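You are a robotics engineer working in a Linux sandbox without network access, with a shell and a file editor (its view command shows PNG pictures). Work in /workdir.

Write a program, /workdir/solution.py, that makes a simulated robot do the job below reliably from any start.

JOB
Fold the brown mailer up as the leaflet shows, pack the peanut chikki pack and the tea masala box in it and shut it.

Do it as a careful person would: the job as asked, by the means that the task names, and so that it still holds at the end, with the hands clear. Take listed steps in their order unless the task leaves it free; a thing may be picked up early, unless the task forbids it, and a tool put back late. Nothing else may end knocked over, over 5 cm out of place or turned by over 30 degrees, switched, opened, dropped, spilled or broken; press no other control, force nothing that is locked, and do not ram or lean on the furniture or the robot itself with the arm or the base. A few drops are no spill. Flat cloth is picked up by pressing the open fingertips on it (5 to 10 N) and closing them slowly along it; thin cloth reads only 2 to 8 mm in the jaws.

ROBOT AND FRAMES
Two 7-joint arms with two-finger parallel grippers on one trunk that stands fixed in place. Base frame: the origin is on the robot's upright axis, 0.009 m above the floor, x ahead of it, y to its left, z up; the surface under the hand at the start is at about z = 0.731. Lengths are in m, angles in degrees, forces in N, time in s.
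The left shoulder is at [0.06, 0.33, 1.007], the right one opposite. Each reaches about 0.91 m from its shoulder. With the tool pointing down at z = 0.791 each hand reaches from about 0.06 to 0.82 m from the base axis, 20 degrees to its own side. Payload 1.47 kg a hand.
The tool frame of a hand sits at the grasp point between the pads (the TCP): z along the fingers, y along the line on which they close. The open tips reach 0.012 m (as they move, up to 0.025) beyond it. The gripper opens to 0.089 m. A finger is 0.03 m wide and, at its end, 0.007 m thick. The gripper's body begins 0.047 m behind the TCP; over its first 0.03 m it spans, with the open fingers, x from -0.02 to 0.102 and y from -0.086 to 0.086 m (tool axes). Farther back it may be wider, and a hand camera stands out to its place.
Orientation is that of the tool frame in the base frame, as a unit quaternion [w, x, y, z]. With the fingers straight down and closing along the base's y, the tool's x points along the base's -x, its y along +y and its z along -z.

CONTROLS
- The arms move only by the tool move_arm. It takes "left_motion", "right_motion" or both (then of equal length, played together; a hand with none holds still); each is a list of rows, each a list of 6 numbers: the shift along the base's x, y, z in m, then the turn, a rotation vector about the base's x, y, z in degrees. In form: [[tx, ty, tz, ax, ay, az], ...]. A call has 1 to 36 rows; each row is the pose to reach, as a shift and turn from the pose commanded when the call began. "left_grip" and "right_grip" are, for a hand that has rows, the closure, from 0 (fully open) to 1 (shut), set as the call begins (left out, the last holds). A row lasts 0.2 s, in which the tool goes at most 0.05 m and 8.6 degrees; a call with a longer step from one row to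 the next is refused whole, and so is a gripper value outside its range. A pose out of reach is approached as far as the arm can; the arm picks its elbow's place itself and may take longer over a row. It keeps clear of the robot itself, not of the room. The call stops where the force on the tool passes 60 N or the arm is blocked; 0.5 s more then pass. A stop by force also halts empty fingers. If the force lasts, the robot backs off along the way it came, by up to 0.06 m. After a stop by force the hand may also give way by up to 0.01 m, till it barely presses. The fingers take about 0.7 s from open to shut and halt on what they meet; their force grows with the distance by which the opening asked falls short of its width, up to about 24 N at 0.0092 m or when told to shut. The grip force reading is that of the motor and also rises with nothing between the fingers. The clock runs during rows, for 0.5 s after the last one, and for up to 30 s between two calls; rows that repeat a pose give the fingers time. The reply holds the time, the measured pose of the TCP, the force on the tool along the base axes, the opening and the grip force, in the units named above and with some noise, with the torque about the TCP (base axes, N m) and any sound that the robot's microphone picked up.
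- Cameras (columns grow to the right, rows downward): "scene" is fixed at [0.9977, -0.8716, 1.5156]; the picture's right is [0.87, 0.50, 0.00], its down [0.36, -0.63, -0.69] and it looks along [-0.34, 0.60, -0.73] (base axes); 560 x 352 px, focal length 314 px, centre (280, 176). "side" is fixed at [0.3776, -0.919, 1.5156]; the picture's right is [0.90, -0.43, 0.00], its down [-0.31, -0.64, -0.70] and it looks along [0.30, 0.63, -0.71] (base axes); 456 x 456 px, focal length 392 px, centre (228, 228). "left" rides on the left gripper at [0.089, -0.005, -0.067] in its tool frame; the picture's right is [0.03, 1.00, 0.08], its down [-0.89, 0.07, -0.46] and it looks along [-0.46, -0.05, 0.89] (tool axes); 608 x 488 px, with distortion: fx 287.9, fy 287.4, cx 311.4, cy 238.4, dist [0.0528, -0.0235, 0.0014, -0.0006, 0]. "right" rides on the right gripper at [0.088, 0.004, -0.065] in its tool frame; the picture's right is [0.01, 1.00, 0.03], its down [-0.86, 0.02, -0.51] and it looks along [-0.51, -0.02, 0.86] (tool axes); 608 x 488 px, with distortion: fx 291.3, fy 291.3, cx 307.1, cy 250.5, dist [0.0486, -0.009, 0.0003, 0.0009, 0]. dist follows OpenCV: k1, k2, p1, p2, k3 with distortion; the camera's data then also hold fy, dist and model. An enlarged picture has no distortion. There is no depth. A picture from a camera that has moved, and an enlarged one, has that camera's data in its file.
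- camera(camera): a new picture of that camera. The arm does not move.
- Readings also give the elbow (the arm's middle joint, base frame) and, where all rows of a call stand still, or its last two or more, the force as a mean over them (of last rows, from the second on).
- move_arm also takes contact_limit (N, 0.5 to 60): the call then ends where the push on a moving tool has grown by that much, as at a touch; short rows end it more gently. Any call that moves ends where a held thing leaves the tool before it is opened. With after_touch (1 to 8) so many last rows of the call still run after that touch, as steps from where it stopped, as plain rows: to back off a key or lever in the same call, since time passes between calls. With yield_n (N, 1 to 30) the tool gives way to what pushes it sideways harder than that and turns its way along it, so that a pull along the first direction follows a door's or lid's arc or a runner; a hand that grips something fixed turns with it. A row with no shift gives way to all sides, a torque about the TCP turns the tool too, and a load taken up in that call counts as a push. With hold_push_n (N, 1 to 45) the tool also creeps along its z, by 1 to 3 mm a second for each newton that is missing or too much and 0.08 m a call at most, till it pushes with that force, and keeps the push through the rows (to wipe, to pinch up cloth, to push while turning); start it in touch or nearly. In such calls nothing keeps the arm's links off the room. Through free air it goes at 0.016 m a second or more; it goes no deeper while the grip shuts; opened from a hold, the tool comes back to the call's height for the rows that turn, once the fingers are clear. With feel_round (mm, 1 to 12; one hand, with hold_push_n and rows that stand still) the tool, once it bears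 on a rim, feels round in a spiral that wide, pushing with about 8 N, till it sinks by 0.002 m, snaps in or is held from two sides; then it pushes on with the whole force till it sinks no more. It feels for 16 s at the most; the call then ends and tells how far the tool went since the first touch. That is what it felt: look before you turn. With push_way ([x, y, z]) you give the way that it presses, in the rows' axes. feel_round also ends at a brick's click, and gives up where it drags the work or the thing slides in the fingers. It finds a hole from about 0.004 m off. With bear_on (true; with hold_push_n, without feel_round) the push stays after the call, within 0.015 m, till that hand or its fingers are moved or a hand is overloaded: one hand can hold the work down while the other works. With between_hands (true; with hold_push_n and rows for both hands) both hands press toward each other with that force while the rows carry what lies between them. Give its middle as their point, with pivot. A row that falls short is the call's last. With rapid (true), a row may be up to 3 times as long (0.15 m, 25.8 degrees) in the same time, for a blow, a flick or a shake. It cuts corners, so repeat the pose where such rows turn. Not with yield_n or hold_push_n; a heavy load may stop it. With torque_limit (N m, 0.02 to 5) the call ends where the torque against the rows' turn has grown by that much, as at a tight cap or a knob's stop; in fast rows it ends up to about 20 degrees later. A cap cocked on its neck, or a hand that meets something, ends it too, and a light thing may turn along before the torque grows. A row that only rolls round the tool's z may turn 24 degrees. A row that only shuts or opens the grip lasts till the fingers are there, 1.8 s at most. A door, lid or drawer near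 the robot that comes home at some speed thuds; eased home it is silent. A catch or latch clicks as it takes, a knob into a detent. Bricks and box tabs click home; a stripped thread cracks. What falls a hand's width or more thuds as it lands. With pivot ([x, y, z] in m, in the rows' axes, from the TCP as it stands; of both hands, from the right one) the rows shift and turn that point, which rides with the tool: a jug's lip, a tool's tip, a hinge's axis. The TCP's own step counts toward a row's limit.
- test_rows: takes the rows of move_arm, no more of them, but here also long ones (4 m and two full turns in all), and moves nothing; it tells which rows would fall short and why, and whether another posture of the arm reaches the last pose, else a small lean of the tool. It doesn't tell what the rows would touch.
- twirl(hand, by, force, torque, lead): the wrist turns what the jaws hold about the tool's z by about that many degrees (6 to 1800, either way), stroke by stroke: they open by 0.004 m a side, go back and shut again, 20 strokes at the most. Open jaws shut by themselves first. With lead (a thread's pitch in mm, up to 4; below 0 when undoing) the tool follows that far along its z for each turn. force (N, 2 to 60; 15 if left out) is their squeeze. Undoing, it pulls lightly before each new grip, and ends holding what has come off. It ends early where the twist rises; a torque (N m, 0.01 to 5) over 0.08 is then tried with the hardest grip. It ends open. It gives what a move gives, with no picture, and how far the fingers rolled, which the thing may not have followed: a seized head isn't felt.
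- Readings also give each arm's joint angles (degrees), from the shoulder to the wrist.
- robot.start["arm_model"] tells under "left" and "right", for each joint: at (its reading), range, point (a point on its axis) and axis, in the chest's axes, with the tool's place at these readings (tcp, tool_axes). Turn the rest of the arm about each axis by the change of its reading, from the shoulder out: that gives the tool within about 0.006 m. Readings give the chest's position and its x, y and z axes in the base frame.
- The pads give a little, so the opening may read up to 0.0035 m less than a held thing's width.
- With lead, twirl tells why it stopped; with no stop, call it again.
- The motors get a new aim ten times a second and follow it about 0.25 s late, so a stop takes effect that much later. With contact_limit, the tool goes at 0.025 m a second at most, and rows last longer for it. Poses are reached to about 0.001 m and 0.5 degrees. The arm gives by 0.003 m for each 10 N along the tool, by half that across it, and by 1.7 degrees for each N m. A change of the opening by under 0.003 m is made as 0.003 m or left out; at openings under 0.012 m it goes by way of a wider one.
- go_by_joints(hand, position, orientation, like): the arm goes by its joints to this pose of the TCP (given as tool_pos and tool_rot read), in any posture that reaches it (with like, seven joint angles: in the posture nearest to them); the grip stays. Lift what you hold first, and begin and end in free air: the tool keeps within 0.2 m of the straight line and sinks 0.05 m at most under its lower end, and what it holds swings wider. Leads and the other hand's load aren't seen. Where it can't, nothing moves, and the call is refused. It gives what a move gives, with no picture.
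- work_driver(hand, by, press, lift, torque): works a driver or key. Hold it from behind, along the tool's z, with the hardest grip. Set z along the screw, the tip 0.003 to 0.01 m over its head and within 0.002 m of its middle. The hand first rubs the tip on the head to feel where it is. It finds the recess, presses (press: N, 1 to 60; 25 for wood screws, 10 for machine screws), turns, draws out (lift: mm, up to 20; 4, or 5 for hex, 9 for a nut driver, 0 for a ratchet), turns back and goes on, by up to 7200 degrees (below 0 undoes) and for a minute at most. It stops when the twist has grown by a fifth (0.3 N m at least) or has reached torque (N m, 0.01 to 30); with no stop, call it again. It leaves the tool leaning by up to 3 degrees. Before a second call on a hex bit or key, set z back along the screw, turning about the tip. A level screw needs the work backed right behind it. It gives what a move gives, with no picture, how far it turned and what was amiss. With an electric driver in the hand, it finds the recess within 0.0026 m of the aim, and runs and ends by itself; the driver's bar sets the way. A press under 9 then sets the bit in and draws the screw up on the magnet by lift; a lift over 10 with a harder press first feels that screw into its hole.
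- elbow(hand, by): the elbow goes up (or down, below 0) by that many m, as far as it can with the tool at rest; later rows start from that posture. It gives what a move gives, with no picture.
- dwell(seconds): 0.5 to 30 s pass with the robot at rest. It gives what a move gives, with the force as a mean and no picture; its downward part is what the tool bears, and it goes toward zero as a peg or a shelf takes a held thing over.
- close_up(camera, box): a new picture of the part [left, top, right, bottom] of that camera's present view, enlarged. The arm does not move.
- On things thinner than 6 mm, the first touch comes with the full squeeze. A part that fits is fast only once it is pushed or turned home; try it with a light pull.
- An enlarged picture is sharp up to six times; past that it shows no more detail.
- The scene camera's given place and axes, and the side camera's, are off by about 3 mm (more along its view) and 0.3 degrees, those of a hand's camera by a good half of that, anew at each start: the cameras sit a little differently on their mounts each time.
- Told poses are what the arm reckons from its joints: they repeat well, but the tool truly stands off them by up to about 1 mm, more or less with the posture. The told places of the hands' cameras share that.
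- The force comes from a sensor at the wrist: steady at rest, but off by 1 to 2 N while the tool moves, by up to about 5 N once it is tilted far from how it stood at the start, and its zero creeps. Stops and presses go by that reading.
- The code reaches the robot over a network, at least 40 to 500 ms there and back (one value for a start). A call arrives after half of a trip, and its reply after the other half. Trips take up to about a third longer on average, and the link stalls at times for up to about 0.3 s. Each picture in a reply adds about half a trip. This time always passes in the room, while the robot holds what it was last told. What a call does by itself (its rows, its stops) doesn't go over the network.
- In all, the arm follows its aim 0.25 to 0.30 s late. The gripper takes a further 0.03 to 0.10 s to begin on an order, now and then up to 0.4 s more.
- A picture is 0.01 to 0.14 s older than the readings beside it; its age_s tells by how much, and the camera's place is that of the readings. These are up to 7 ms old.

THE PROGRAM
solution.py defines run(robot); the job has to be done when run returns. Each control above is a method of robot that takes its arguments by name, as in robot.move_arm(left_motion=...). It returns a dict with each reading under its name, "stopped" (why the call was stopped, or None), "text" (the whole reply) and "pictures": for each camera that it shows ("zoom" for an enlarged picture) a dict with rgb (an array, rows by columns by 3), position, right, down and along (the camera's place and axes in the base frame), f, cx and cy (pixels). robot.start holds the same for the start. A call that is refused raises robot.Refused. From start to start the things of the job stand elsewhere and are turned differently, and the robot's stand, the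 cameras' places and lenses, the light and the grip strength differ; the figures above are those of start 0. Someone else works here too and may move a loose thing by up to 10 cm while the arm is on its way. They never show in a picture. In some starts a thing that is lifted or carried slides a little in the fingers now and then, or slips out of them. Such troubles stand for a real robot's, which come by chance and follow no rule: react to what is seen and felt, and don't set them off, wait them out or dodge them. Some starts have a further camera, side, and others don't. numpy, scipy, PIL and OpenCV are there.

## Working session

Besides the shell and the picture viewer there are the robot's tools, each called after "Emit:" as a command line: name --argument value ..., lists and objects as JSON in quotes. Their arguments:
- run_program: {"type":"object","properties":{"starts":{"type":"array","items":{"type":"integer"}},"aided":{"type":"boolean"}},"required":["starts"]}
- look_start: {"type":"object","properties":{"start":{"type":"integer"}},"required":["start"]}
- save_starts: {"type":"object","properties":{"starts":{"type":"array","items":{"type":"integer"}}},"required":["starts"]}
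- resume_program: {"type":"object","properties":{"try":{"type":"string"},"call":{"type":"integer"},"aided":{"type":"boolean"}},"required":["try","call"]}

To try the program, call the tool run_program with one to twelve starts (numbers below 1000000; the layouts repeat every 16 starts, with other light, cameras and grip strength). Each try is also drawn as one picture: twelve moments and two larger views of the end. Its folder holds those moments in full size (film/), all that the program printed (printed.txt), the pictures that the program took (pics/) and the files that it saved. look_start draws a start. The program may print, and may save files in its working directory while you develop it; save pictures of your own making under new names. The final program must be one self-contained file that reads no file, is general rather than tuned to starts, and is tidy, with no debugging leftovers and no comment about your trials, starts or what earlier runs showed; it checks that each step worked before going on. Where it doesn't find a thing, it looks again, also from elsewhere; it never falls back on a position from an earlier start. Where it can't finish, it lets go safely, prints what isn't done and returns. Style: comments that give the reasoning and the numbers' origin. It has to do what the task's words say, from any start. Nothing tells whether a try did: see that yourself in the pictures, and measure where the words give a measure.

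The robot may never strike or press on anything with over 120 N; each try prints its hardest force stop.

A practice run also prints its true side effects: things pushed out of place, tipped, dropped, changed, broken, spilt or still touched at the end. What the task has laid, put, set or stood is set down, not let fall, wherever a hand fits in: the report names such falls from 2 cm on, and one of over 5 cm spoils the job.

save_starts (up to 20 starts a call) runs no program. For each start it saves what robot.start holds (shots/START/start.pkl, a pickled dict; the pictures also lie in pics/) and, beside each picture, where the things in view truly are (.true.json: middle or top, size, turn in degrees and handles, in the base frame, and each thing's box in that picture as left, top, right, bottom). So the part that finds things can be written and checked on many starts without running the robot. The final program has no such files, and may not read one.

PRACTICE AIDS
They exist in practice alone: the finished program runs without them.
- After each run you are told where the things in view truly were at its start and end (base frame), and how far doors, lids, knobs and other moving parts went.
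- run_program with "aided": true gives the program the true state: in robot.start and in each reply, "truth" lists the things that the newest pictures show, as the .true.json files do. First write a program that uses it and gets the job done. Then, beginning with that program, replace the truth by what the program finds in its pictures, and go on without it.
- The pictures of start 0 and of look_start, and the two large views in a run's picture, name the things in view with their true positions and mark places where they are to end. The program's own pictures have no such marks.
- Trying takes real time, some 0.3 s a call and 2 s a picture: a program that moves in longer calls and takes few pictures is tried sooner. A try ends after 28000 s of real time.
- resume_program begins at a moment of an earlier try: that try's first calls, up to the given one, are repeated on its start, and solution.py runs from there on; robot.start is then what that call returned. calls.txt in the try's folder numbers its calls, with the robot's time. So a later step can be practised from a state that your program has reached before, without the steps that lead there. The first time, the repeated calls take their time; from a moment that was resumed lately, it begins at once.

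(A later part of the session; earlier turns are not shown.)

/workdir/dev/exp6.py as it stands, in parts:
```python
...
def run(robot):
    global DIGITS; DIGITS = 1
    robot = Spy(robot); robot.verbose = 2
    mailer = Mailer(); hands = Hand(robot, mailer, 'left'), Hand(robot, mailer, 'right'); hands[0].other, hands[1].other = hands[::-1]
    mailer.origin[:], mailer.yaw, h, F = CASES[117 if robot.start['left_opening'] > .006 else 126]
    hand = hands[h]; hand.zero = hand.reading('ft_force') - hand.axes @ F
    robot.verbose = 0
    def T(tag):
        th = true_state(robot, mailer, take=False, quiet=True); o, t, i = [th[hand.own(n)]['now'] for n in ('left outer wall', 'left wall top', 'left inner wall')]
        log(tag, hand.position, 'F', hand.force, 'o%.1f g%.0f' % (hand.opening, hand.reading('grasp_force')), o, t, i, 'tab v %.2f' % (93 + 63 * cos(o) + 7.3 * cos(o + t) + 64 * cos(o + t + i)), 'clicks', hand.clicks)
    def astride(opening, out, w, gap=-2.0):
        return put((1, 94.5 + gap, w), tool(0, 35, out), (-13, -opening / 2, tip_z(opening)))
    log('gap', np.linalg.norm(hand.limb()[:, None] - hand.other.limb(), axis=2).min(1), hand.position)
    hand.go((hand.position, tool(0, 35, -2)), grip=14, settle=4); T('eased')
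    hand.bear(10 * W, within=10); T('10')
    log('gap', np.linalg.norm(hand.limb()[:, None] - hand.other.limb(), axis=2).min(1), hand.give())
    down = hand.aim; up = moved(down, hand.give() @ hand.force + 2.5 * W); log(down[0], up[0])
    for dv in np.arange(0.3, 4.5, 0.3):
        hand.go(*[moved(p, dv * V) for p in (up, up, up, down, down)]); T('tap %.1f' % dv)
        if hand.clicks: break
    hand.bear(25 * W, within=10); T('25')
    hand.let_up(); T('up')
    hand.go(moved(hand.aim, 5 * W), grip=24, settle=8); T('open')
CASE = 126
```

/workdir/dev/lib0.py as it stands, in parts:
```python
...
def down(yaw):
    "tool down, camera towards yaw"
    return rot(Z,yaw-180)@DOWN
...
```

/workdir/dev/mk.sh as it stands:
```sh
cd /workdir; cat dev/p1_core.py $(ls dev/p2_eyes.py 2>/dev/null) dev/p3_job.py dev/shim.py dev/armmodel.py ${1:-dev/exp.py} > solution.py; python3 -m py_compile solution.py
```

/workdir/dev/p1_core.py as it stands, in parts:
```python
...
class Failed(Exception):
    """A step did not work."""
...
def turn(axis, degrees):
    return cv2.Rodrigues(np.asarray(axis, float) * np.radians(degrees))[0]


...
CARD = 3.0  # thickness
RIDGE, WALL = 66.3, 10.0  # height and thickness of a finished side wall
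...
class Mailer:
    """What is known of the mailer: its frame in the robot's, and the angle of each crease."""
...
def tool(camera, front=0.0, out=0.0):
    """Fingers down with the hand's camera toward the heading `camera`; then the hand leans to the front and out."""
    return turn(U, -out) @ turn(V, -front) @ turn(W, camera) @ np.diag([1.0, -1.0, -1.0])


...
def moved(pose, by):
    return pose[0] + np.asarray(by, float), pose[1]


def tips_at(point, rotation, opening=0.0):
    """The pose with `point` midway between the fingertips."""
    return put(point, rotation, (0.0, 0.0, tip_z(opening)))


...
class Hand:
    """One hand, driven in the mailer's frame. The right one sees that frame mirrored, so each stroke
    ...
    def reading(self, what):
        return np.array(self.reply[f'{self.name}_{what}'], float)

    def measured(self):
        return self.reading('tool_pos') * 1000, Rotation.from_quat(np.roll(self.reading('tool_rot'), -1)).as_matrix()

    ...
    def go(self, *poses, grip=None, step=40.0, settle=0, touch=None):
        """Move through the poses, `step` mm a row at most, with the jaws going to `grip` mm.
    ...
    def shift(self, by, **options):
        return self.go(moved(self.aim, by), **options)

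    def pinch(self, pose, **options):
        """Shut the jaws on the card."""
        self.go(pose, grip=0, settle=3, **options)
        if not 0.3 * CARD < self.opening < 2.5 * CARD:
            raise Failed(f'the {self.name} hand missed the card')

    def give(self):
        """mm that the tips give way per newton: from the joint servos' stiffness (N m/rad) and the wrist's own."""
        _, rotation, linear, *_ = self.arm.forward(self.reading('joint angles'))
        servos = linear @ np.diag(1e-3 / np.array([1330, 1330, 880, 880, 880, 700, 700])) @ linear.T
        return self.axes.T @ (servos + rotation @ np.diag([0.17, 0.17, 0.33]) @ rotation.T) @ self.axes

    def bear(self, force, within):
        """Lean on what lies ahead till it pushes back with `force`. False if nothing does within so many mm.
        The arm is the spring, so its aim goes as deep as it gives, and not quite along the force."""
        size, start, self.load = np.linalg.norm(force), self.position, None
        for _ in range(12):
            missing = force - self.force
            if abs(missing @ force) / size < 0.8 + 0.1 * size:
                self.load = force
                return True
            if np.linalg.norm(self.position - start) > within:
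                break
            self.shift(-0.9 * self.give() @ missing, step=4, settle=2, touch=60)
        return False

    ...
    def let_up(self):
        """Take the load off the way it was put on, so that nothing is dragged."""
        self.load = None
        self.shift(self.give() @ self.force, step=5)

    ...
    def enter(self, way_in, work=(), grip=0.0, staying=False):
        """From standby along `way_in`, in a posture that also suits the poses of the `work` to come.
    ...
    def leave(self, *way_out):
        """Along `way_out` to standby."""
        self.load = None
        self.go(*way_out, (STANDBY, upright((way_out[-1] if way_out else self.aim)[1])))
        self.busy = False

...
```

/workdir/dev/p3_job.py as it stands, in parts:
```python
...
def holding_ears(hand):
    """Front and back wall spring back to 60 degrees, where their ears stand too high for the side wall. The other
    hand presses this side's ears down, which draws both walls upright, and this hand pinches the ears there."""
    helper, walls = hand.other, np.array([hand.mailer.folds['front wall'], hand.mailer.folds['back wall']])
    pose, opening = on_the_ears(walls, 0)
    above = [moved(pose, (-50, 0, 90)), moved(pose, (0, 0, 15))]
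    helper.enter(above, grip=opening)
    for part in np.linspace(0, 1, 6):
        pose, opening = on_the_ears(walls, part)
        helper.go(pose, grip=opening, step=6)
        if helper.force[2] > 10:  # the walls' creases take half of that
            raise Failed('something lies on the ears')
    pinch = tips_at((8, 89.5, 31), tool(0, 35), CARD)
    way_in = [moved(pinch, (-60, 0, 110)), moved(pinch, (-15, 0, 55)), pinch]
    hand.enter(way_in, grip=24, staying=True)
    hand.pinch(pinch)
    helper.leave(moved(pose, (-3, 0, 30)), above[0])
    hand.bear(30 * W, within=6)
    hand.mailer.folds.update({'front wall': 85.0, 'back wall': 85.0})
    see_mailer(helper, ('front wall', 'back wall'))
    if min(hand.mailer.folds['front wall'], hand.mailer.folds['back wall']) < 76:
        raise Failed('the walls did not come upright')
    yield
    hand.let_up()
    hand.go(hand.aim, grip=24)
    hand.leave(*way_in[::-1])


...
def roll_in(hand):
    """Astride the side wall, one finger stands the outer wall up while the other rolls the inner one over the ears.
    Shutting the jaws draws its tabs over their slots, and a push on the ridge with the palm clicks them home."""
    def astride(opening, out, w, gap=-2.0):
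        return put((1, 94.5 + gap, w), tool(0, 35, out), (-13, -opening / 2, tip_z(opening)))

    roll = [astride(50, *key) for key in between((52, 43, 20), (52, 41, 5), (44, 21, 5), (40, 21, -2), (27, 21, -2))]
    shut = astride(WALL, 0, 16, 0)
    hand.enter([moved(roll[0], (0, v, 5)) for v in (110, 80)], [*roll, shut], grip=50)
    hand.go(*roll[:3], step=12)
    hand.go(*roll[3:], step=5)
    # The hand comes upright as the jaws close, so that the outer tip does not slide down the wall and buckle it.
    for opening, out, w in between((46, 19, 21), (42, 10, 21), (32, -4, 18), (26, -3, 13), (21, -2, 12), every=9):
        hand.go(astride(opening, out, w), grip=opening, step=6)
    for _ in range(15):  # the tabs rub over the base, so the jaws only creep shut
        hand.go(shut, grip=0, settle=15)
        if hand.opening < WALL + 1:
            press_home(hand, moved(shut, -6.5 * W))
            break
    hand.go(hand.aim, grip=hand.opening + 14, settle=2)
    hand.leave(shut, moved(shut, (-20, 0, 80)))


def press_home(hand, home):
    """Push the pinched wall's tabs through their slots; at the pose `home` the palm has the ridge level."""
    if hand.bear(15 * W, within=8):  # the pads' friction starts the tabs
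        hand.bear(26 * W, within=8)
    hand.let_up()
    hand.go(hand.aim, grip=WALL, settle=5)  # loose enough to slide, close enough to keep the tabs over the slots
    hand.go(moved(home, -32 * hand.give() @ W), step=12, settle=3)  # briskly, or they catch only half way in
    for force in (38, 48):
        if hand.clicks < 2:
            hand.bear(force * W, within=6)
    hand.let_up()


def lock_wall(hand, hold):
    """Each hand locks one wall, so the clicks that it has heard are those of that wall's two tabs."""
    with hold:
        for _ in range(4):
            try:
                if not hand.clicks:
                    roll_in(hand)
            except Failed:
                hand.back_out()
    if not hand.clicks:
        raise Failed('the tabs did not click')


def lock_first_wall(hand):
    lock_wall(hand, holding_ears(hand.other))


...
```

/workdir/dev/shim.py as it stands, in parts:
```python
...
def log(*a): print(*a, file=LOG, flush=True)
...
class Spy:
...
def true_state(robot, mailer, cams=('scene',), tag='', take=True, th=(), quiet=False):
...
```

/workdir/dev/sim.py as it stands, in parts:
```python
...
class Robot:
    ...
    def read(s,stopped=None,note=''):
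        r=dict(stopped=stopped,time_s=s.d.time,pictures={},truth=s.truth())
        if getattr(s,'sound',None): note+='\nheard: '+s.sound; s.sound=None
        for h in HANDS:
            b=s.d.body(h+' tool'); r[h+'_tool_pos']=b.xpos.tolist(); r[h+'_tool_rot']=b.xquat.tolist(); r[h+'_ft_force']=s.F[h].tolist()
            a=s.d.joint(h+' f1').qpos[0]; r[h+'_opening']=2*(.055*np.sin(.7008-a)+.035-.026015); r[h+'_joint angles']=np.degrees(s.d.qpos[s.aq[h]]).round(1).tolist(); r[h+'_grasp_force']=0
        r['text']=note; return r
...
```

```bash
cd /workdir && tail -3 runs/055_start126/calls.txt; python3 - <<'EOF'
s=open('dev/exp6.py').read()
a=s.index("    log('gap'"); b=s.index("CASE = 126")
s=s[:a]+'''    hand.zero = hand.reading('ft_force')
    hand.bear(5 * W, within=10); T('5')
    for f in (10, 15, 20, 25, 30, 36, 44):
        for k in range(2): hand.shift(-.9 * hand.give() @ (f * W - hand.force), settle=3)
        T('   %d' % f)
        if hand.clicks: break
        hand.go(hand.aim, settle=15); T('   wait')
        if hand.clicks: break
    hand.go(hand.aim, settle=15); T('   wait')
    hand.let_up(); T('up')
'''+s[b:]
open('dev/exp7.py','w').write(s)
EOF
sh dev/mk.sh dev/exp7.py
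```

```text
380 777.9 s camera
381 780.4 s move_arm
382 780.5 s camera
```

Emit:
resume_program --try "055_start126" --call 381 --aided true

```text
start 126: the program ran to its end; ended at 839 s after 42 calls; force stops 0; side effects: parcel left front ear is still touched; parcel left back ear is still touched; parcel right roll is still touched; parcel front is still touched; picture: runs/056_start126/film.png
truly, at the start (base frame, m): brown mailer middle [0.576, 0.008, 0.743], turned -89.0 degrees; peanut chikki pack middle [0.544, 0.288, 0.75], turned -70.0 degrees; brown mailer inside top [0.58, 0.008, 0.745], turned -89.0 degrees; tea masala box middle [0.619, -0.283, 0.751], turned -91.0 degrees; brown mailer left front ear middle [0.49, 0.12, 0.743], turned to -0.0 degrees (shut 90.0, open 0.0); brown mailer left inner wall middle [0.572, 0.202, 0.743], turned to 0.0 degrees (shut 90.0, open 0.0); brown mailer left wall top middle [0.572, 0.168, 0.743], turned to 0.0 degrees (shut 90.0, open 0.0); brown mailer left outer wall middle [0.573, 0.133, 0.743], turned to -0.0 degrees (shut 90.0, open 0.0); brown mailer front wall middle [0.491, 0.006, 0.743], turned to -0.0 degrees (shut 90.0, open 0.0); brown mailer left back ear middle [0.658, 0.124, 0.743], turned to 0.0 degrees (shut 90.0, open 0.0)
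truly, at the end (base frame, m): brown mailer middle [0.571, -0.001, 0.743], turned -93.0 degrees; peanut chikki pack middle [0.659, 0.28, 0.75], turned -71.0 degrees; brown mailer inside top [0.575, -0.001, 0.745], turned -93.0 degrees; tea masala box middle [0.653, -0.299, 0.751], turned -91.0 degrees; brown mailer right inner wall middle [0.566, -0.087, 0.777], turned to 107.4 degrees (shut 90.0, open 0.0); brown mailer right outer wall middle [0.566, -0.094, 0.775], turned to 89.7 degrees (shut 90.0, open 0.0); brown mailer left front ear middle [0.546, 0.091, 0.773], turned to 89.7 degrees (shut 90.0, open 0.0); brown mailer right wall top middle [0.566, -0.091, 0.807], turned to 71.6 degrees (shut 90.0, open 0.0); brown mailer left back ear middle [0.605, 0.087, 0.773], turned to 89.6 degrees (shut 90.0, open 0.0); brown mailer left outer wall middle [0.578, 0.124, 0.744], turned to 0.5 degrees (shut 90.0, open 0.0); brown mailer left wall top middle [0.579, 0.159, 0.744], turned to -0.0 degrees (shut 90.0, open 0.0); brown mailer right lid wing middle [0.617, -0.109, 0.859], turned to 0.1 degrees (shut 90.0, open 0.0); brown mailer left lid wing middle [0.628, 0.101, 0.859], turned to 0.8 degrees (shut 90.0, open 0.0); brown mailer front wall middle [0.517, 0.002, 0.775], turned to 90.4 degrees (shut 90.0, open 0.0); brown mailer back wall middle [0.624, -0.004, 0.775], turned to 91.4 degrees (shut 90.0, open 0.0); brown mailer left inner wall middle [0.581, 0.193, 0.744], turned to -0.0 degrees (shut 90.0, open 0.0)
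truly, parts that move: brown mailer left front ear turns from 90 (shut) to 0 (open) degrees: -0 at the start, -0 to 89.9 on the way, 89.7 at the end; brown mailer left inner wall turns from 90 (shut) to 0 (open) degrees: 0 at the start, 0 to 0 on the way, -0 at the end; brown mailer left wall top turns from 90 (shut) to 0 (open) degrees: 0 at the start, 0 to 0 on the way, -0 at the end; brown mailer left outer wall turns from 90 (shut) to 0 (open) degrees: -0 at the start, -0 to 0.6 on the way, 0.5 at the end; brown mailer front wall turns from 90 (shut) to 0 (open) degrees: -0 at the start, -0 to 90.4 on the way, 90.4 at the end; brown mailer left back ear turns from 90 (shut) to 0 (open) degrees: 0 at the start, 0 to 89.8 on the way, 89.6 at the end; brown mailer right inner wall turns from 90 (shut) to 0 (open) degrees: 112.7 at the start, 105.7 to 112.7 on the way, 107.4 at the end; brown mailer right outer wall turns from 90 (shut) to 0 (open) degrees: 90.1 at the start, 89.6 to 90.1 on the way, 89.7 at the end
```

```bash
cd /workdir && cut -c1-200 runs/056_start126/log.txt
```

```text
5 [-4.9 90.9 40.2] F [-1.   1.2  5. ] o23.7 g0 89.9 69.5 109.5 tab v 85.05 clicks 0
   10 [-5.1 90.7 39.9] F [ 0.2 -0.7  9.9] o23.7 g0 89.8 70.2 108.8 tab v 85.02 clicks 0
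   wait [-5.1 90.7 39.8] F [ 0.2 -0.6  9.8] o23.7 g0 89.8 70.4 108.6 tab v 85.01 clicks 0
   15 [-5.3 90.8 39.5] F [-0.9  1.5 14.9] o23.7 g0 89.8 71.0 108.0 tab v 84.99 clicks 0
   wait [-5.3 90.7 39.5] F [-0.7  1.1 14.9] o23.7 g0 89.8 71.1 107.9 tab v 84.98 clicks 0
   20 [-5.4 90.7 39.2] F [-0.4  0.6 19.6] o23.7 g0 89.7 71.6 107.4 tab v 84.96 clicks 0
   wait [-5.3 90.6 39.2] F [-0.3  0.5 19.4] o23.7 g0 89.7 71.7 107.4 tab v 85.07 clicks 0
   25 [-5.4 90.5 39. ] F [ 0.2 -1.  25. ] o23.7 g0 89.7 72.2 106.9 tab v 85.05 clicks 0
   wait [-5.4 90.5 39. ] F [ 0.1 -0.9 24.9] o23.7 g0 89.7 72.2 106.8 tab v 84.94 clicks 0
   30 [-5.4 90.4 38.5] F [ 0.8 -0.3 28.9] o23.7 g0 89.7 72.5 106.5 tab v 84.93 clicks 0
   wait [-5.4 90.4 38.5] F [ 0.8 -0.3 29. ] o23.7 g0 89.7 72.5 106.5 tab v 84.93 clicks 0
   36 [-5.4 90.3 38.4] F [-0.3 -0.6 34.8] o23.7 g0 89.6 72.9 106.2 tab v 85.03 clicks 0
   wait [-5.4 90.3 38.4] F [-0.3 -0.5 34.6] o23.7 g0 89.6 72.9 106.2 tab v 85.03 clicks 0
   44 [-5.3 90.1 38.2] F [-1.4  0.3 43.1] o23.7 g0 89.6 73.3 105.7 tab v 84.90 clicks 0
   wait [-5.3 90.1 38.2] F [-1.1 -0.  42.9] o23.7 g0 89.6 73.3 105.7 tab v 84.90 clicks 0
   wait [-5.3 90.  38.2] F [-1.2 -0.  43. ] o23.7 g0 89.6 73.3 105.7 tab v 84.90 clicks 0
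up [-5.1 90.7 39.8] F [-2.3  3.5 10. ] o23.7 g0 89.7 71.7 107.3 tab v 84.96 clicks 0
```

```bash
cd /workdir && python3 - <<'EOF'
s=open('dev/exp6.py').read()
a=s.index("    log('gap'"); b=s.index("CASE = 126")
s=s[:a]+'''    shut = astride(WALL, 0, 16, 0); holder = hand.other
    holder.zero = holder.reading('ft_force') - 27 * W
    holder.target = moved(holder.measured(), -holder.axes @ holder.give() @ holder.force); log('holder', holder.position)
    holder.let_up(); log('holder', holder.position, holder.force)
    hand.go(shut, grip=20, settle=4); T('eased')
    hand.go(shut, grip=0, settle=15); T('shut')
    hand.bear(26 * W, within=10); T('26')
    position, rotation = hand.aim
    for k in range(2):
        hand.go(*[(position, turn(V, a) @ rotation) for a in (-4, 4, 0)], settle=2); T('rock')
    hand.let_up(); T('up')
    hand.go(hand.aim, grip=16, settle=4); T('open')
    for f in (10, 20, 30): hand.bear(f * W, within=10); T(f)
    hand.let_up(); T('up')
'''+s[b:]
s=s.replace("'clicks', hand.clicks)", "'clicks', hand.clicks, [th[n]['now'] for n in ('front wall', 'back wall') if n in th])")
open('dev/exp6.py','w').write(s)
EOF
sh dev/mk.sh dev/exp6.py
```

```text
(no output)
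```

Emit:
resume_program --try "048_start126" --call 340 --aided true

```text
start 126: the program ran to its end; ended at 770 s after 27 calls; force stops 0; side effects: parcel left front ear is still touched; parcel left back ear is still touched; parcel right roll is still touched; picture: runs/057_start126/film.png
truly, at the start (base frame, m): brown mailer middle [0.576, 0.008, 0.743], turned -89.0 degrees; peanut chikki pack middle [0.544, 0.288, 0.75], turned -70.0 degrees; brown mailer inside top [0.58, 0.008, 0.745], turned -89.0 degrees; tea masala box middle [0.619, -0.283, 0.751], turned -91.0 degrees; brown mailer left front ear middle [0.49, 0.12, 0.743], turned to -0.0 degrees (shut 90.0, open 0.0); brown mailer left inner wall middle [0.572, 0.202, 0.743], turned to 0.0 degrees (shut 90.0, open 0.0); brown mailer left wall top middle [0.572, 0.168, 0.743], turned to 0.0 degrees (shut 90.0, open 0.0); brown mailer left outer wall middle [0.573, 0.133, 0.743], turned to -0.0 degrees (shut 90.0, open 0.0); brown mailer front wall middle [0.491, 0.006, 0.743], turned to -0.0 degrees (shut 90.0, open 0.0); brown mailer left back ear middle [0.658, 0.124, 0.743], turned to 0.0 degrees (shut 90.0, open 0.0)
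truly, at the end (base frame, m): brown mailer middle [0.57, 0.002, 0.743], turned -94.0 degrees; peanut chikki pack middle [0.659, 0.28, 0.75], turned -71.0 degrees; brown mailer inside top [0.574, 0.002, 0.745], turned -94.0 degrees; tea masala box middle [0.653, -0.299, 0.751], turned -91.0 degrees; brown mailer right outer wall middle [0.564, -0.091, 0.775], turned to 90.4 degrees (shut 90.0, open 0.0); brown mailer left front ear middle [0.543, 0.093, 0.775], turned to 90.6 degrees (shut 90.0, open 0.0); brown mailer right wall top middle [0.564, -0.087, 0.806], turned to 90.8 degrees (shut 90.0, open 0.0); brown mailer left back ear middle [0.605, 0.09, 0.773], turned to 90.5 degrees (shut 90.0, open 0.0); brown mailer left outer wall middle [0.578, 0.127, 0.744], turned to 0.6 degrees (shut 90.0, open 0.0); brown mailer left wall top middle [0.58, 0.161, 0.744], turned to -0.0 degrees (shut 90.0, open 0.0); brown mailer left lid wing middle [0.629, 0.104, 0.859], turned to 0.8 degrees (shut 90.0, open 0.0); brown mailer right lid wing middle [0.616, -0.106, 0.859], turned to 0.1 degrees (shut 90.0, open 0.0); brown mailer front wall middle [0.514, 0.006, 0.774], turned to 85.9 degrees (shut 90.0, open 0.0); brown mailer back wall middle [0.623, -0.001, 0.775], turned to 91.2 degrees (shut 90.0, open 0.0); brown mailer left inner wall middle [0.582, 0.196, 0.744], turned to -0.0 degrees (shut 90.0, open 0.0); brown mailer lid middle [0.623, -0.001, 0.859], turned to -1.3 degrees (shut 90.0, open 0.0)
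truly, parts that move: brown mailer left front ear turns from 90 (shut) to 0 (open) degrees: -0 at the start, -0 to 90.6 on the way, 90.6 at the end; brown mailer left inner wall turns from 90 (shut) to 0 (open) degrees: 0 at the start, 0 to 0 on the way, -0 at the end; brown mailer left wall top turns from 90 (shut) to 0 (open) degrees: 0 at the start, 0 to 0 on the way, -0 at the end; brown mailer left outer wall turns from 90 (shut) to 0 (open) degrees: -0 at the start, -0 to 0.6 on the way, 0.6 at the end; brown mailer front wall turns from 90 (shut) to 0 (open) degrees: -0 at the start, -0 to 85.9 on the way, 85.9 at the end; brown mailer left back ear turns from 90 (shut) to 0 (open) degrees: 0 at the start, 0 to 90.5 on the way, 90.5 at the end; brown mailer right inner wall turns from 90 (shut) to 0 (open) degrees: 112.7 at the start, 89.5 to 113.1 on the way, 89.5 at the end; brown mailer right outer wall turns from 90 (shut) to 0 (open) degrees: 90.1 at the start, 89.6 to 90.4 on the way, 90.4 at the end
```

Emit:
resume_program --try "048_start117" --call 333 --aided true

```text
start 117: the program crashed; ended at 738 s after 10 calls; force stops 1, the hardest at 70 N; side effects: parcel right front ear is still touched; parcel right back ear is still touched; parcel left side is still touched; parcel left roll is still touched; parcel left inner is still touched; picture: runs/058_start117/film.png
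truly, at the start (base frame, m): brown mailer middle [0.614, -0.014, 0.751], turned -115.0 degrees; peanut chikki pack middle [0.67, -0.243, 0.759], turned 74.0 degrees; brown mailer inside top [0.618, -0.016, 0.753], turned -115.0 degrees; tea masala box middle [0.552, 0.226, 0.76], turned 88.0 degrees; brown mailer left front ear middle [0.586, 0.125, 0.751], turned to -0.0 degrees (shut 90.0, open 0.0); brown mailer front wall middle [0.537, 0.022, 0.751], turned to 0.0 degrees (shut 90.0, open 0.0); brown mailer left outer wall middle [0.667, 0.099, 0.751], turned to -0.0 degrees (shut 90.0, open 0.0); brown mailer right front ear middle [0.49, -0.081, 0.751], turned to -0.0 degrees (shut 90.0, open 0.0); brown mailer left wall top middle [0.682, 0.131, 0.751], turned to 0.0 degrees (shut 90.0, open 0.0); brown mailer left inner wall middle [0.697, 0.162, 0.751], turned to 0.0 degrees (shut 90.0, open 0.0); brown mailer right outer wall middle [0.561, -0.127, 0.751], turned to -0.0 degrees (shut 90.0, open 0.0); brown mailer left back ear middle [0.739, 0.053, 0.751], turned to 0.0 degrees (shut 90.0, open 0.0); brown mailer back wall middle [0.692, -0.05, 0.751], turned to -0.0 degrees (shut 90.0, open 0.0); brown mailer right wall top middle [0.546, -0.159, 0.751], turned to 0.0 degrees (shut 90.0, open 0.0)
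truly, at the end (base frame, m): brown mailer middle [0.598, -0.008, 0.752], turned -90.0 degrees; peanut chikki pack middle [0.636, -0.365, 0.759], turned 74.0 degrees; brown mailer inside top [0.602, -0.008, 0.754], turned -90.0 degrees; tea masala box middle [0.705, 0.286, 0.76], turned 105.0 degrees; brown mailer left inner wall middle [0.598, 0.079, 0.784], turned to 90.5 degrees (shut 90.0, open 0.0); brown mailer left outer wall middle [0.598, 0.086, 0.784], turned to 89.6 degrees (shut 90.0, open 0.0); brown mailer right front ear middle [0.568, -0.098, 0.781], turned to 89.3 degrees (shut 90.0, open 0.0); brown mailer left front ear middle [0.568, 0.082, 0.781], turned to 89.5 degrees (shut 90.0, open 0.0); brown mailer left wall top middle [0.597, 0.082, 0.815], turned to 90.0 degrees (shut 90.0, open 0.0); brown mailer left back ear middle [0.628, 0.082, 0.783], turned to 89.5 degrees (shut 90.0, open 0.0); brown mailer right back ear middle [0.627, -0.098, 0.783], turned to 89.3 degrees (shut 90.0, open 0.0); brown mailer right outer wall middle [0.598, -0.133, 0.752], turned to 0.3 degrees (shut 90.0, open 0.0); brown mailer right wall top middle [0.598, -0.168, 0.753], turned to -0.0 degrees (shut 90.0, open 0.0); brown mailer right lid wing middle [0.65, -0.113, 0.869], turned to 1.4 degrees (shut 90.0, open 0.0); brown mailer left lid wing middle [0.651, 0.097, 0.869], turned to 0.1 degrees (shut 90.0, open 0.0); brown mailer front wall middle [0.544, -0.008, 0.782], turned to 91.2 degrees (shut 90.0, open 0.0)
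truly, parts that move: brown mailer left front ear turns from 90 (shut) to 0 (open) degrees: -0 at the start, -0 to 163.8 on the way, 89.5 at the end; brown mailer front wall turns from 90 (shut) to 0 (open) degrees: 0 at the start, 0 to 126.3 on the way, 91.2 at the end; brown mailer left outer wall turns from 90 (shut) to 0 (open) degrees: -0 at the start, -0 to 101.9 on the way, 89.6 at the end; brown mailer right front ear turns from 90 (shut) to 0 (open) degrees: -0 at the start, -0 to 157.4 on the way, 89.3 at the end; brown mailer left wall top turns from 90 (shut) to 0 (open) degrees: 0 at the start, 0 to 90 on the way, 90 at the end; brown mailer left inner wall turns from 90 (shut) to 0 (open) degrees: 0 at the start, 0 to 119.3 on the way, 90.5 at the end; brown mailer right outer wall turns from 90 (shut) to 0 (open) degrees: -0 at the start, -0 to 0.4 on the way, 0.3 at the end; brown mailer left back ear turns from 90 (shut) to 0 (open) degrees: 0 at the start, 0 to 159.1 on the way, 89.5 at the end
Traceback (most recent call last):
  File "solution.py", line 1508, in run
    hand.go(*[(position, turn(V, a) @ rotation) for a in (-4, 4, 0)], settle=2); T('rock')
    ~~~~~~~^^^^^^^^^^^^^^^^^^^^^^^^^^^^^^^^^^^^^^^^^^^^^^^^^^^^^^^^^^^^^^^^^^^^
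  File "solution.py", line 1387, in g
    r = f(self, *a, **k); fr = sys._getframe(1); names = []
  File "solution.py", line 355, in go
    raise Failed(f'the {self.name} hand was stopped')
<run_path>.Failed: the left hand was stopped
```

```bash
cd /workdir && cut -c1-200 runs/057_start126/log.txt runs/058_start117/log.txt
```

```text
holder [-8.  91.1 42. ]
holder [-8.8 91.5 42.7] [ 2.3 -1.6  1.5]
eased [-2.4 89.3 44.2] F [-0.6 -0.8 -0.6] o20.4 g1 89.6 68.9 104.9 tab v 79.29 clicks 0 [85.7, 91.3]
shut [-2.7 89.1 43.7] F [-1.4 -1.3 -0.5] o9.6 g26 90.0 69.7 110.3 tab v 86.15 clicks 0 [85.7, 91.2]
26 [-3.2 89.2 41.3] F [-1.6 -0.2 24.6] o9.6 g26 89.9 71.7 108.4 tab v 86.18 clicks 0 [85.4, 91.1]
rock [-2.7 89.1 40.3] F [ 1.1 -1.1 22.7] o9.6 g26 89.8 77.4 102.9 tab v 86.21 clicks 0 [85.4, 91.1]
#12  run<<module> r [-2.6 89.4 39.7] F [ 0.1 -1.8 21.3] o9.6 ['heard: click, click'] 
rock [-2.6 89.4 39.7] F [ 0.1 -1.8 21.3] o9.6 g26 89.7 80.5 99.8 tab v 86.14 clicks 2 [85.5, 91.2]
up [-4.2 87.7 39.7] F [ 1.2 -0.3 -0.2] o9.6 g26 89.7 80.5 99.9 tab v 86.25 clicks 2 [85.6, 91.2]
open [-5.6 87.1 39.1] F [-0.1 -0.   1.5] o16.4 g0 89.7 80.4 99.9 tab v 86.14 clicks 2 [85.7, 91.2]
10 [-5.7 87.2 38.3] F [1.7 0.3 9.1] o16.4 g0 89.7 80.4 98.9 tab v 85.02 clicks 2 [85.7, 91.2]
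20 [-5.9 86.9 37.5] F [-1.1 -0.5 20.7] o16.4 g0 89.9 85.6 94.8 tab v 86.17 clicks 2 [85.8, 91.2]
30 [-6.  86.1 36.6] F [-0.8 -0.6 30. ] o16.4 g0 90.4 90.9 89.5 tab v 86.16 clicks 2 [85.9, 91.2]
up [-4.9 86.  37.7] F [-1.7  2.3  2.5] o16.4 g0 90.4 90.8 89.5 tab v 86.04 clicks 2 [85.9, 91.2]
holder [-8.2 90.8 44.6]
holder [-8.7 90.5 45.5] [ 1.1 -1.1  3.2]
eased [-2.4 90.3 43.9] F [ 0.1 -1.3 -1.4] o20.5 g1 90.0 59.0 115.1 tab v 80.16 clicks 0 [91.2]
shut [-2.6 89.9 43.7] F [-0.1 -1.8 -0.8] o9.2 g28 90.4 60.3 119.3 tab v 86.19 clicks 0 [91.2]
26 [-2.9 90.1 42.6] F [-1.2 -1.3 23.2] o9.2 g28 90.4 60.9 118.8 tab v 86.27 clicks 0 [91.1]
rock [-2.6 90.  42.1] F [-0.2 -2.1 21.6] o9.2 g28 90.3 62.0 117.7 tab v 86.21 clicks 0 [91.2]
  NOTE #11 'stopped in row 3 (left hand): the force on the tool passed  ['stopped in row 3 (left hand): the force on the tool passed its limit at 70 N (the readings are from after the ']
```

```bash
cd /workdir && cp dev/p3_job.py dev/p3_job_v48.py && cp dev/p1_core.py dev/p1_core_v48.py && python3 - <<'EOF'
s=open('dev/p3_job.py').read()
s=s.replace('''    hand presses this side's ears down, which draws both walls upright, and this hand pinches the ears there."""''','''    hand presses its side's ears down, which draws both walls upright, and this hand pinches its own ears there.
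    It leans on them with its palm, close to the front wall: a push through the fingers would draw the walls on past
    upright, and their rims would get under the side wall's ridge."""''')
s=s.replace('''    pinch = tips_at((8, 89.5, 31), tool(0, 35), CARD)
    way_in = [moved(pinch, (-60, 0, 110)), moved(pinch, (-15, 0, 55)), pinch]
    hand.enter(way_in, grip=24, staying=True)
    hand.pinch(pinch)
''','''    way_in = [tips_at((u, 89.5, w), tool(0, 35), CARD) for u, w in ((-52, 140), (-7, 86), (8, 31), (8, 20))]
    hand.enter(way_in, grip=24, staying=True)
    if not hand.bear(3 * W, within=10):
        raise Failed('the ears were not felt')
    hand.pinch(hand.aim)
''')
a=s.index("    for _ in range(15):  # the tabs rub"); b=s.index("def lock_wall")
s=s[:a]+'''    for _ in range(15):  # the tabs rub over the base, so the jaws only creep shut
        hand.go(shut, grip=0, settle=15)
        if hand.opening < WALL + 1:
            press_home(hand)
            break
    hand.go(hand.aim, grip=max(hand.opening + 8, 24), settle=2)
    hand.leave(shut, moved(shut, (-20, 0, 80)))


def press_home(hand):
    """Push the pinched wall's tabs into their slots. The pads stick to the outer wall, so the hand rocks its way
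    down. Once the tabs have caught, the jaws can open, and the palm presses the ridge level."""
    for _ in range(5):
        if not hand.clicks and hand.bear(26 * W, within=10):
            position, rotation = hand.aim
            hand.go(*[(position, turn(V, rock) @ rotation) for rock in (-4, 4, 0)], settle=2)
    hand.let_up()
    hand.go(hand.aim, grip=WALL + 6, settle=3)
    hand.bear(28 * W, within=12)
    hand.let_up()


'''+s[b:]
open('dev/p3_job.py','w').write(s)
s=open('dev/p1_core.py').read()
s=s.replace('''            if np.linalg.norm(self.position - start) > within:
                break
            self.shift(-0.9 * self.give() @ missing, step=4, settle=2, touch=60)
''','''            too_far = np.linalg.norm(self.position - start) > within
            if too_far or self.shift(-0.9 * self.give() @ missing, step=4, settle=2, touch=size + 10):
                break
''')
open('dev/p1_core.py','w').write(s)
EOF
cat > dev/exp6.py <<'EOF'
def run(robot):
    global DIGITS; DIGITS = 1
    robot = Spy(robot); robot.verbose = 1
    mailer = Mailer(); hands = Hand(robot, mailer, 'left'), Hand(robot, mailer, 'right'); hands[0].other, hands[1].other = hands[::-1]
    mailer.origin[2] = 0; mailer.folds['back wall'] = 61; true_state(robot, mailer, ('scene', 'left', 'right'))
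    hand = hands[int(mailer.folds['right outer wall'] > 20)]
    def T(*a):
        th = true_state(robot, mailer, take=False)
    globals()['see_mailer'] = T
    _ph = press_home
    def ph(h): T(); _ph(h); T()
    globals()['press_home'] = ph
    lock_first_wall(hand); T()
EOF
sh dev/mk.sh dev/exp6.py; grep -B3 -m1 "holding_ears" runs/048_start126/log.txt runs/048_start117/log.txt | cut -c1-170; sed -n '/def enter/,/def leave/p' dev/p1_core.py | head -5 >/dev/null; cat dev/loc.py | head -30
```

```text
runs/048_start126/log.txt-#303 swing_to look<see_mailer r [-37.6 147.5 329.9] F [-0.1  0.2  0.3] o40.0  
runs/048_start126/log.txt-#304  look<see_mailer r [-37.7 147.3 329.8] F [0.  0.2 0.3] o88.8  
runs/048_start126/log.txt-  SEEN #306 bw=62 fw=64 lbe=93 lfe=93 rbe=92 rfe=93 riw=13(+3) rlw=3(+3) row=56 rwt=32(-4) | [571.1  -0.2 741. ] -3.4 err [-0.5 -0.8 -0.5] -0.0 
runs/048_start126/log.txt:#310  holding_ears<__enter__ r [ 2.8 83.7 79. ] F [-0.2  0.1  3.9] o84.4  
--
runs/048_start117/log.txt-#298 swing_to look<see_mailer l [-48.5 144.9 330.5] F [-0.1  0.3  0.3] o39.6  
runs/048_start117/log.txt-#299  look<see_mailer l [-48.4 144.8 330.5] F [-0.3 -0.1  0.2] o88.8  
runs/048_start117/log.txt-  SEEN #301 bw=61 fw=62 lbe=92 lfe=93 liw=17(-5) llw=3(+3) low=56 lwt=31(+4) rbe=91 rfe=92 | [598.1  -7.9 748.8] -0.3 err [-0.7  0.7 -0.7] -0.1 
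runs/048_start117/log.txt:#305  holding_ears<__enter__ l [ 1.8 83.8 79.1] F [0.3 0.  6.4] o86.7  
"run solution.py in my local sim: loc.py START [film t0 dt n az el] ; options k=v"
import sys,os; sys.path.insert(0,'/workdir/dev'); sys.path.insert(0,'/workdir'); os.makedirs('/tmp/loc%s'%sys.argv[1],exist_ok=True); os.chdir('/tmp/loc%s'%sys.argv[1])
import sim, solution, traceback
kw={a.split('=')[0]:eval(a.split('=')[1]) for a in sys.argv[2:] if '=' in a}; film=kw.pop('film',None); quiet=kw.pop('q',0); since=kw.pop('since',0)
v=kw.pop('v',1); sim.Robot.eyes=kw.pop('eyes',0); sim.Robot.trace=kw.pop('trace',None); until=kw.pop('until',9999); sim.Robot.opt=kw.pop('opt',{}); r=sim.Robot(int(sys.argv[1]),**kw); r.verbose=v
if 1:
    mv=r.move_arm
    def move(**k):
        if r._n>=until: raise KeyboardInterrupt
        r.film=[r.d.time+film[2]*.5,film[2],str(r._n+1),*film[3:]] if film and film[0]<=r._n+1<=film[1] else None
        return mv(**k)
    r.move_arm=move
try: solution.run(r)
except KeyboardInterrupt: pass
except Exception: traceback.print_exc(limit=-2)
for l in open('log.txt'):
    if l[0]=='#' and (int(l[1:].split()[0])<since or quiet and not any(x in l for x in ('reach','stopped','.knuckle','.body','.cam','.xbox','.stalk','.wrist','.fore','.upper'))): continue
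    print(l.rstrip()[:230])
print('t',r.d.time)
if r.frames: r.frames=r.frames[:20]; r.sheet(4)
import pickle; pickle.dump((r.swept,r.gn,r.th['brown mailer']),open('swept.pkl','wb'))
```

Emit:
resume_program --try "048_start117" --call 300 --aided true

```text
start 117: the program crashed; ended at 676 s after 10 calls; force stops 0; side effects: parcel front is still touched; parcel left front ear is still touched; picture: runs/059_start117/film.png
truly, at the start (base frame, m): brown mailer middle [0.614, -0.014, 0.751], turned -115.0 degrees; peanut chikki pack middle [0.67, -0.243, 0.759], turned 74.0 degrees; brown mailer inside top [0.618, -0.016, 0.753], turned -115.0 degrees; tea masala box middle [0.552, 0.226, 0.76], turned 88.0 degrees; brown mailer left front ear middle [0.586, 0.125, 0.751], turned to -0.0 degrees (shut 90.0, open 0.0); brown mailer front wall middle [0.537, 0.022, 0.751], turned to 0.0 degrees (shut 90.0, open 0.0); brown mailer left outer wall middle [0.667, 0.099, 0.751], turned to -0.0 degrees (shut 90.0, open 0.0); brown mailer right front ear middle [0.49, -0.081, 0.751], turned to -0.0 degrees (shut 90.0, open 0.0); brown mailer left wall top middle [0.682, 0.131, 0.751], turned to 0.0 degrees (shut 90.0, open 0.0); brown mailer left inner wall middle [0.697, 0.162, 0.751], turned to 0.0 degrees (shut 90.0, open 0.0); brown mailer right outer wall middle [0.561, -0.127, 0.751], turned to -0.0 degrees (shut 90.0, open 0.0); brown mailer left back ear middle [0.739, 0.053, 0.751], turned to 0.0 degrees (shut 90.0, open 0.0); brown mailer back wall middle [0.692, -0.05, 0.751], turned to -0.0 degrees (shut 90.0, open 0.0); brown mailer right wall top middle [0.546, -0.159, 0.751], turned to 0.0 degrees (shut 90.0, open 0.0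)
truly, at the end (base frame, m): brown mailer middle [0.598, -0.009, 0.751], turned -90.0 degrees; peanut chikki pack middle [0.636, -0.365, 0.759], turned 74.0 degrees; brown mailer inside top [0.602, -0.009, 0.753], turned -90.0 degrees; tea masala box middle [0.705, 0.286, 0.76], turned 105.0 degrees; brown mailer left inner wall middle [0.598, 0.114, 0.84], turned to 22.1 degrees (shut 90.0, open 0.0); brown mailer left wall top middle [0.598, 0.121, 0.807], turned to 26.0 degrees (shut 90.0, open 0.0); brown mailer left front ear middle [0.569, 0.08, 0.78], turned to 93.9 degrees (shut 90.0, open 0.0); brown mailer left back ear middle [0.639, 0.081, 0.787], turned to 90.8 degrees (shut 90.0, open 0.0); brown mailer left outer wall middle [0.598, 0.102, 0.777], turned to 55.8 degrees (shut 90.0, open 0.0); brown mailer left lid wing middle [0.688, 0.097, 0.861], turned to 0.2 degrees (shut 90.0, open 0.0); brown mailer front wall middle [0.546, -0.009, 0.782], turned to 92.6 degrees (shut 90.0, open 0.0); brown mailer back wall middle [0.662, -0.009, 0.781], turned to 72.5 degrees (shut 90.0, open 0.0); brown mailer lid middle [0.688, -0.009, 0.861], turned to -0.7 degrees (shut 90.0, open 0.0); brown mailer tuck flap middle [0.713, -0.009, 0.937], turned to 0.1 degrees (shut 90.0, open 0.0); brown mailer right front ear middle [0.57, -0.098, 0.78], turned to 91.0 degrees (shut 90.0, open 0.0); brown mailer right back ear middle [0.639, -0.099, 0.787], turned to 89.8 degrees (shut 90.0, open 0.0)
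truly, parts that move: brown mailer left front ear turns from 90 (shut) to 0 (open) degrees: -0 at the start, -0 to 163.8 on the way, 93.9 at the end; brown mailer front wall turns from 90 (shut) to 0 (open) degrees: 0 at the start, 0 to 126.3 on the way, 92.6 at the end; brown mailer left outer wall turns from 90 (shut) to 0 (open) degrees: -0 at the start, -0 to 101.9 on the way, 55.8 at the end; brown mailer right front ear turns from 90 (shut) to 0 (open) degrees: -0 at the start, -0 to 157.4 on the way, 91 at the end; brown mailer left wall top turns from 90 (shut) to 0 (open) degrees: 0 at the start, 0 to 49.4 on the way, 26 at the end; brown mailer left inner wall turns from 90 (shut) to 0 (open) degrees: 0 at the start, 0 to 43 on the way, 22.1 at the end; brown mailer right outer wall turns from 90 (shut) to 0 (open) degrees: -0 at the start, -0 to 0.1 on the way, 0 at the end; brown mailer left back ear turns from 90 (shut) to 0 (open) degrees: 0 at the start, 0 to 159.1 on the way, 90.8 at the end
Traceback (most recent call last):
  File "solution.py", line 1501, in run
    lock_first_wall(hand); T()
    ~~~~~~~~~~~~~~~^^^^^^
  File "solution.py", line 1133, in lock_first_wall
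    lock_wall(hand, holding_ears(hand.other))
    ~~~~~~~~~^^^^^^^^^^^^^^^^^^^^^^^^^^^^^^^^
  File "solution.py", line 1121, in lock_wall
    with hold:
         ^^^^
  File "solution.py", line 866, in holding_ears
    raise Failed('something lies on the ears')
<run_path>.Failed: something lies on the ears
```

```bash
cd /workdir && cut -c1-170 runs/059_start117/log.txt
```

```text
  TRUTH  #4 liw=22.1 low=56.0 lwt=26.1 | [598.7  -8.6 749.5] -0.2
#8  holding_ears<__enter__ l [ 1.4 83.9 78.9] F [-0.   0.7  5. ] o86.5  
#9  holding_ears<__enter__ l [ 6.4 83.5 83.4] F [-0.3 -0.3  4.4] o60.7  
#10  holding_ears<__enter__ l [ 6.8 83.3 80.1] F [ 0.  -0.3  5.2] o41.6  
#11  holding_ears<__enter__ l [ 0.3 83.2 76.1] F [-1.2  0.3 20.4] o29.7  
```

```bash
cd /workdir && sed -i "s/mailer.folds\['back wall'\] = 61;/mailer.folds.update({'back wall': 61, 'front wall': 63});/" dev/exp6.py && sed -i "s/th = true_state(robot, mailer, take=False)/th = true_state(robot, mailer, ('scene', 'left', 'right'), take=False)/" dev/exp6.py && sh dev/mk.sh dev/exp6.py
```

```text
(no output)
```

Emit:
resume_program --try "048_start117" --call 300 --aided true

```text
start 117: the program ran to its end; ended at 746 s after 59 calls; force stops 0; side effects: none; picture: runs/060_start117/film.png
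truly, at the start (base frame, m): brown mailer middle [0.614, -0.014, 0.751], turned -115.0 degrees; peanut chikki pack middle [0.67, -0.243, 0.759], turned 74.0 degrees; brown mailer inside top [0.618, -0.016, 0.753], turned -115.0 degrees; tea masala box middle [0.552, 0.226, 0.76], turned 88.0 degrees; brown mailer left front ear middle [0.586, 0.125, 0.751], turned to -0.0 degrees (shut 90.0, open 0.0); brown mailer front wall middle [0.537, 0.022, 0.751], turned to 0.0 degrees (shut 90.0, open 0.0); brown mailer left outer wall middle [0.667, 0.099, 0.751], turned to -0.0 degrees (shut 90.0, open 0.0); brown mailer right front ear middle [0.49, -0.081, 0.751], turned to -0.0 degrees (shut 90.0, open 0.0); brown mailer left wall top middle [0.682, 0.131, 0.751], turned to 0.0 degrees (shut 90.0, open 0.0); brown mailer left inner wall middle [0.697, 0.162, 0.751], turned to 0.0 degrees (shut 90.0, open 0.0); brown mailer right outer wall middle [0.561, -0.127, 0.751], turned to -0.0 degrees (shut 90.0, open 0.0); brown mailer left back ear middle [0.739, 0.053, 0.751], turned to 0.0 degrees (shut 90.0, open 0.0); brown mailer back wall middle [0.692, -0.05, 0.751], turned to -0.0 degrees (shut 90.0, open 0.0); brown mailer right wall top middle [0.546, -0.159, 0.751], turned to 0.0 degrees (shut 90.0, open 0.0)
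truly, at the end (base frame, m): brown mailer middle [0.6, -0.008, 0.751], turned -90.0 degrees; peanut chikki pack middle [0.636, -0.365, 0.759], turned 74.0 degrees; brown mailer inside top [0.604, -0.008, 0.753], turned -90.0 degrees; tea masala box middle [0.705, 0.286, 0.76], turned 105.0 degrees; brown mailer left lid wing middle [0.659, 0.097, 0.867], turned to 0.2 degrees (shut 90.0, open 0.0); brown mailer left wall top middle [0.599, 0.082, 0.814], turned to 89.1 degrees (shut 90.0, open 0.0); brown mailer right lid wing middle [0.66, -0.113, 0.867], turned to 1.4 degrees (shut 90.0, open 0.0); brown mailer right inner wall middle [0.601, -0.202, 0.751], turned to -0.0 degrees (shut 90.0, open 0.0); brown mailer left front ear middle [0.568, 0.082, 0.782], turned to 89.5 degrees (shut 90.0, open 0.0); brown mailer right front ear middle [0.569, -0.098, 0.782], turned to 89.9 degrees (shut 90.0, open 0.0); brown mailer right wall top middle [0.601, -0.168, 0.751], turned to -0.0 degrees (shut 90.0, open 0.0); brown mailer left outer wall middle [0.599, 0.085, 0.783], turned to 89.5 degrees (shut 90.0, open 0.0); brown mailer left inner wall middle [0.599, 0.078, 0.783], turned to 90.2 degrees (shut 90.0, open 0.0); brown mailer right outer wall middle [0.6, -0.133, 0.751], turned to 0.0 degrees (shut 90.0, open 0.0); brown mailer left back ear middle [0.631, 0.082, 0.782], turned to 89.5 degrees (shut 90.0, open 0.0); brown mailer right back ear middle [0.632, -0.098, 0.782], turned to 89.8 degrees (shut 90.0, open 0.0)
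truly, parts that move: brown mailer left front ear turns from 90 (shut) to 0 (open) degrees: -0 at the start, -0 to 95.7 on the way, 89.5 at the end; brown mailer front wall turns from 90 (shut) to 0 (open) degrees: 0 at the start, 0 to 87.3 on the way, 87.3 at the end; brown mailer left outer wall turns from 90 (shut) to 0 (open) degrees: -0 at the start, -0 to 90.6 on the way, 89.5 at the end; brown mailer right front ear turns from 90 (shut) to 0 (open) degrees: -0 at the start, -0 to 91 on the way, 89.9 at the end; brown mailer left wall top turns from 90 (shut) to 0 (open) degrees: 0 at the start, 0 to 90.2 on the way, 89.1 at the end; brown mailer left inner wall turns from 90 (shut) to 0 (open) degrees: 0 at the start, 0 to 109.5 on the way, 90.2 at the end; brown mailer right outer wall turns from 90 (shut) to 0 (open) degrees: -0 at the start, -0 to 0.3 on the way, 0 at the end; brown mailer left back ear turns from 90 (shut) to 0 (open) degrees: 0 at the start, 0 to 94.6 on the way, 89.5 at the end
```

```bash
cd /workdir && cut -c1-170 runs/060_start117/log.txt
```

```text
  TRUTH  #4 liw=22.1 low=56.0 lwt=26.1 | [598.7  -8.6 749.5] -0.2
#8  holding_ears<__enter__ l [ 1.8 83.6 79.3] F [-0.3  0.6  4.8] o85.6  
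#9  holding_ears<__enter__ l [ 2.  83.5 81.7] F [-0.1  0.5  5. ] o74.1  
#10  holding_ears<__enter__ l [ 1.6 83.5 83.2] F [ 0.2 -0.1  4.9] o62.1  
#11  holding_ears<__enter__ l [ 1.4 83.7 83.5] F [-0.2  0.3  5.7] o52.0  
#12  holding_ears<__enter__ l [ 0.9 83.8 83. ] F [-0.2 -0.3  5.2] o39.6  
#13  holding_ears<__enter__ l [ 1.9 83.6 81.4] F [-1.3  0.5  6.2] o30.4  
#20 BEAR holding_ears r [-7.7 90.2 34.2] [0. 0. 3.] F [-0.5  0.5  3. ] True o23.9 
#21  pinch<holding_ears r [-8.6 90.5 34.3] F [ 0.6 -1.4  2.1] o3.2  
#23 BEAR holding_ears r [-8.4 90.7 33.6] [ 0.  0. 30.] F [-0.6  0.6 29.2] True o2.8 
  TRUTH  #26 bw=85.5 fw=82.6 low=56.0 | [599.   -9.4 749.5] -0.3
#30  roll_in<lock_wall l [ -2.  104.3  77.4] F [-0.1  0.8  0.7] o50.4  
#31  roll_in<lock_wall l [-2.1 82.7 56. ] F [0.1 0.6 1.4] o50.8  
#32  roll_in<lock_wall l [-2.  80.1 54.1] F [-1.   1.8  1.8] o46.5  
#33  roll_in<lock_wall l [-2.9 77.7 52.1] F [0.6 1.9 1.7] o42.1  
#34  roll_in<lock_wall l [-2.5 75.8 47.7] F [ 0.1  1.3 -0.6] o38.0  
#35  roll_in<lock_wall l [-2.2 76.8 45.8] F [0.9 3.7 0.7] o33.1  
#36  roll_in<lock_wall l [-1.3 79.3 43.9] F [0.3 3.2 3.7] o27.1  
#37  roll_in<lock_wall l [-1.8 80.9 43.8] F [1.6 1.8 3.2] o23.2  
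#38  roll_in<lock_wall l [-3.4 89.3 44.5] F [-0.2 -2.7  1. ] o9.2  
  TRUTH  #41 bw=86.3 fw=83.5 liw=109.5 low=89.9 lwt=70.6 | [598.7  -9.2 749.5] -0.2
#43 BEAR press_home l [-3.4 89.3 43.6] [ 0.  0. 26.] F [-1.1 -0.6 24.7] True o9.7 
#44  press_home<ph l [-2.8 89.4 41.7] F [-0.   0.2 20.9] o9.7 ['heard: click, click'] 
#46  press_home<ph l [-5.2 87.8 40.7] F [ 0.4 -0.3 -0.8] o16.3  
#48 BEAR press_home l [-5.4 87.8 37.4] [ 0.  0. 28.] F [ 0.4 -1.1 27.8] True o16.3 
  TRUTH  #52 bw=86.6 fw=84.0 liw=90.2 low=89.5 lwt=89.1 | [598.1  -9.4 749.5] -0.1
#53  roll_in<lock_wall l [-4.6 85.3 39.9] F [ 0.  -0.2 -0.6] o24.4  
#56  holding_ears<__exit__ r [-7.3 89.5 36.9] F [-0.2  0.1  0.1] o23.9  
  TRUTH  #60 liw=90.2 low=89.5 lwt=89.1 | [599.7  -7.8 749.5] 0.4
```

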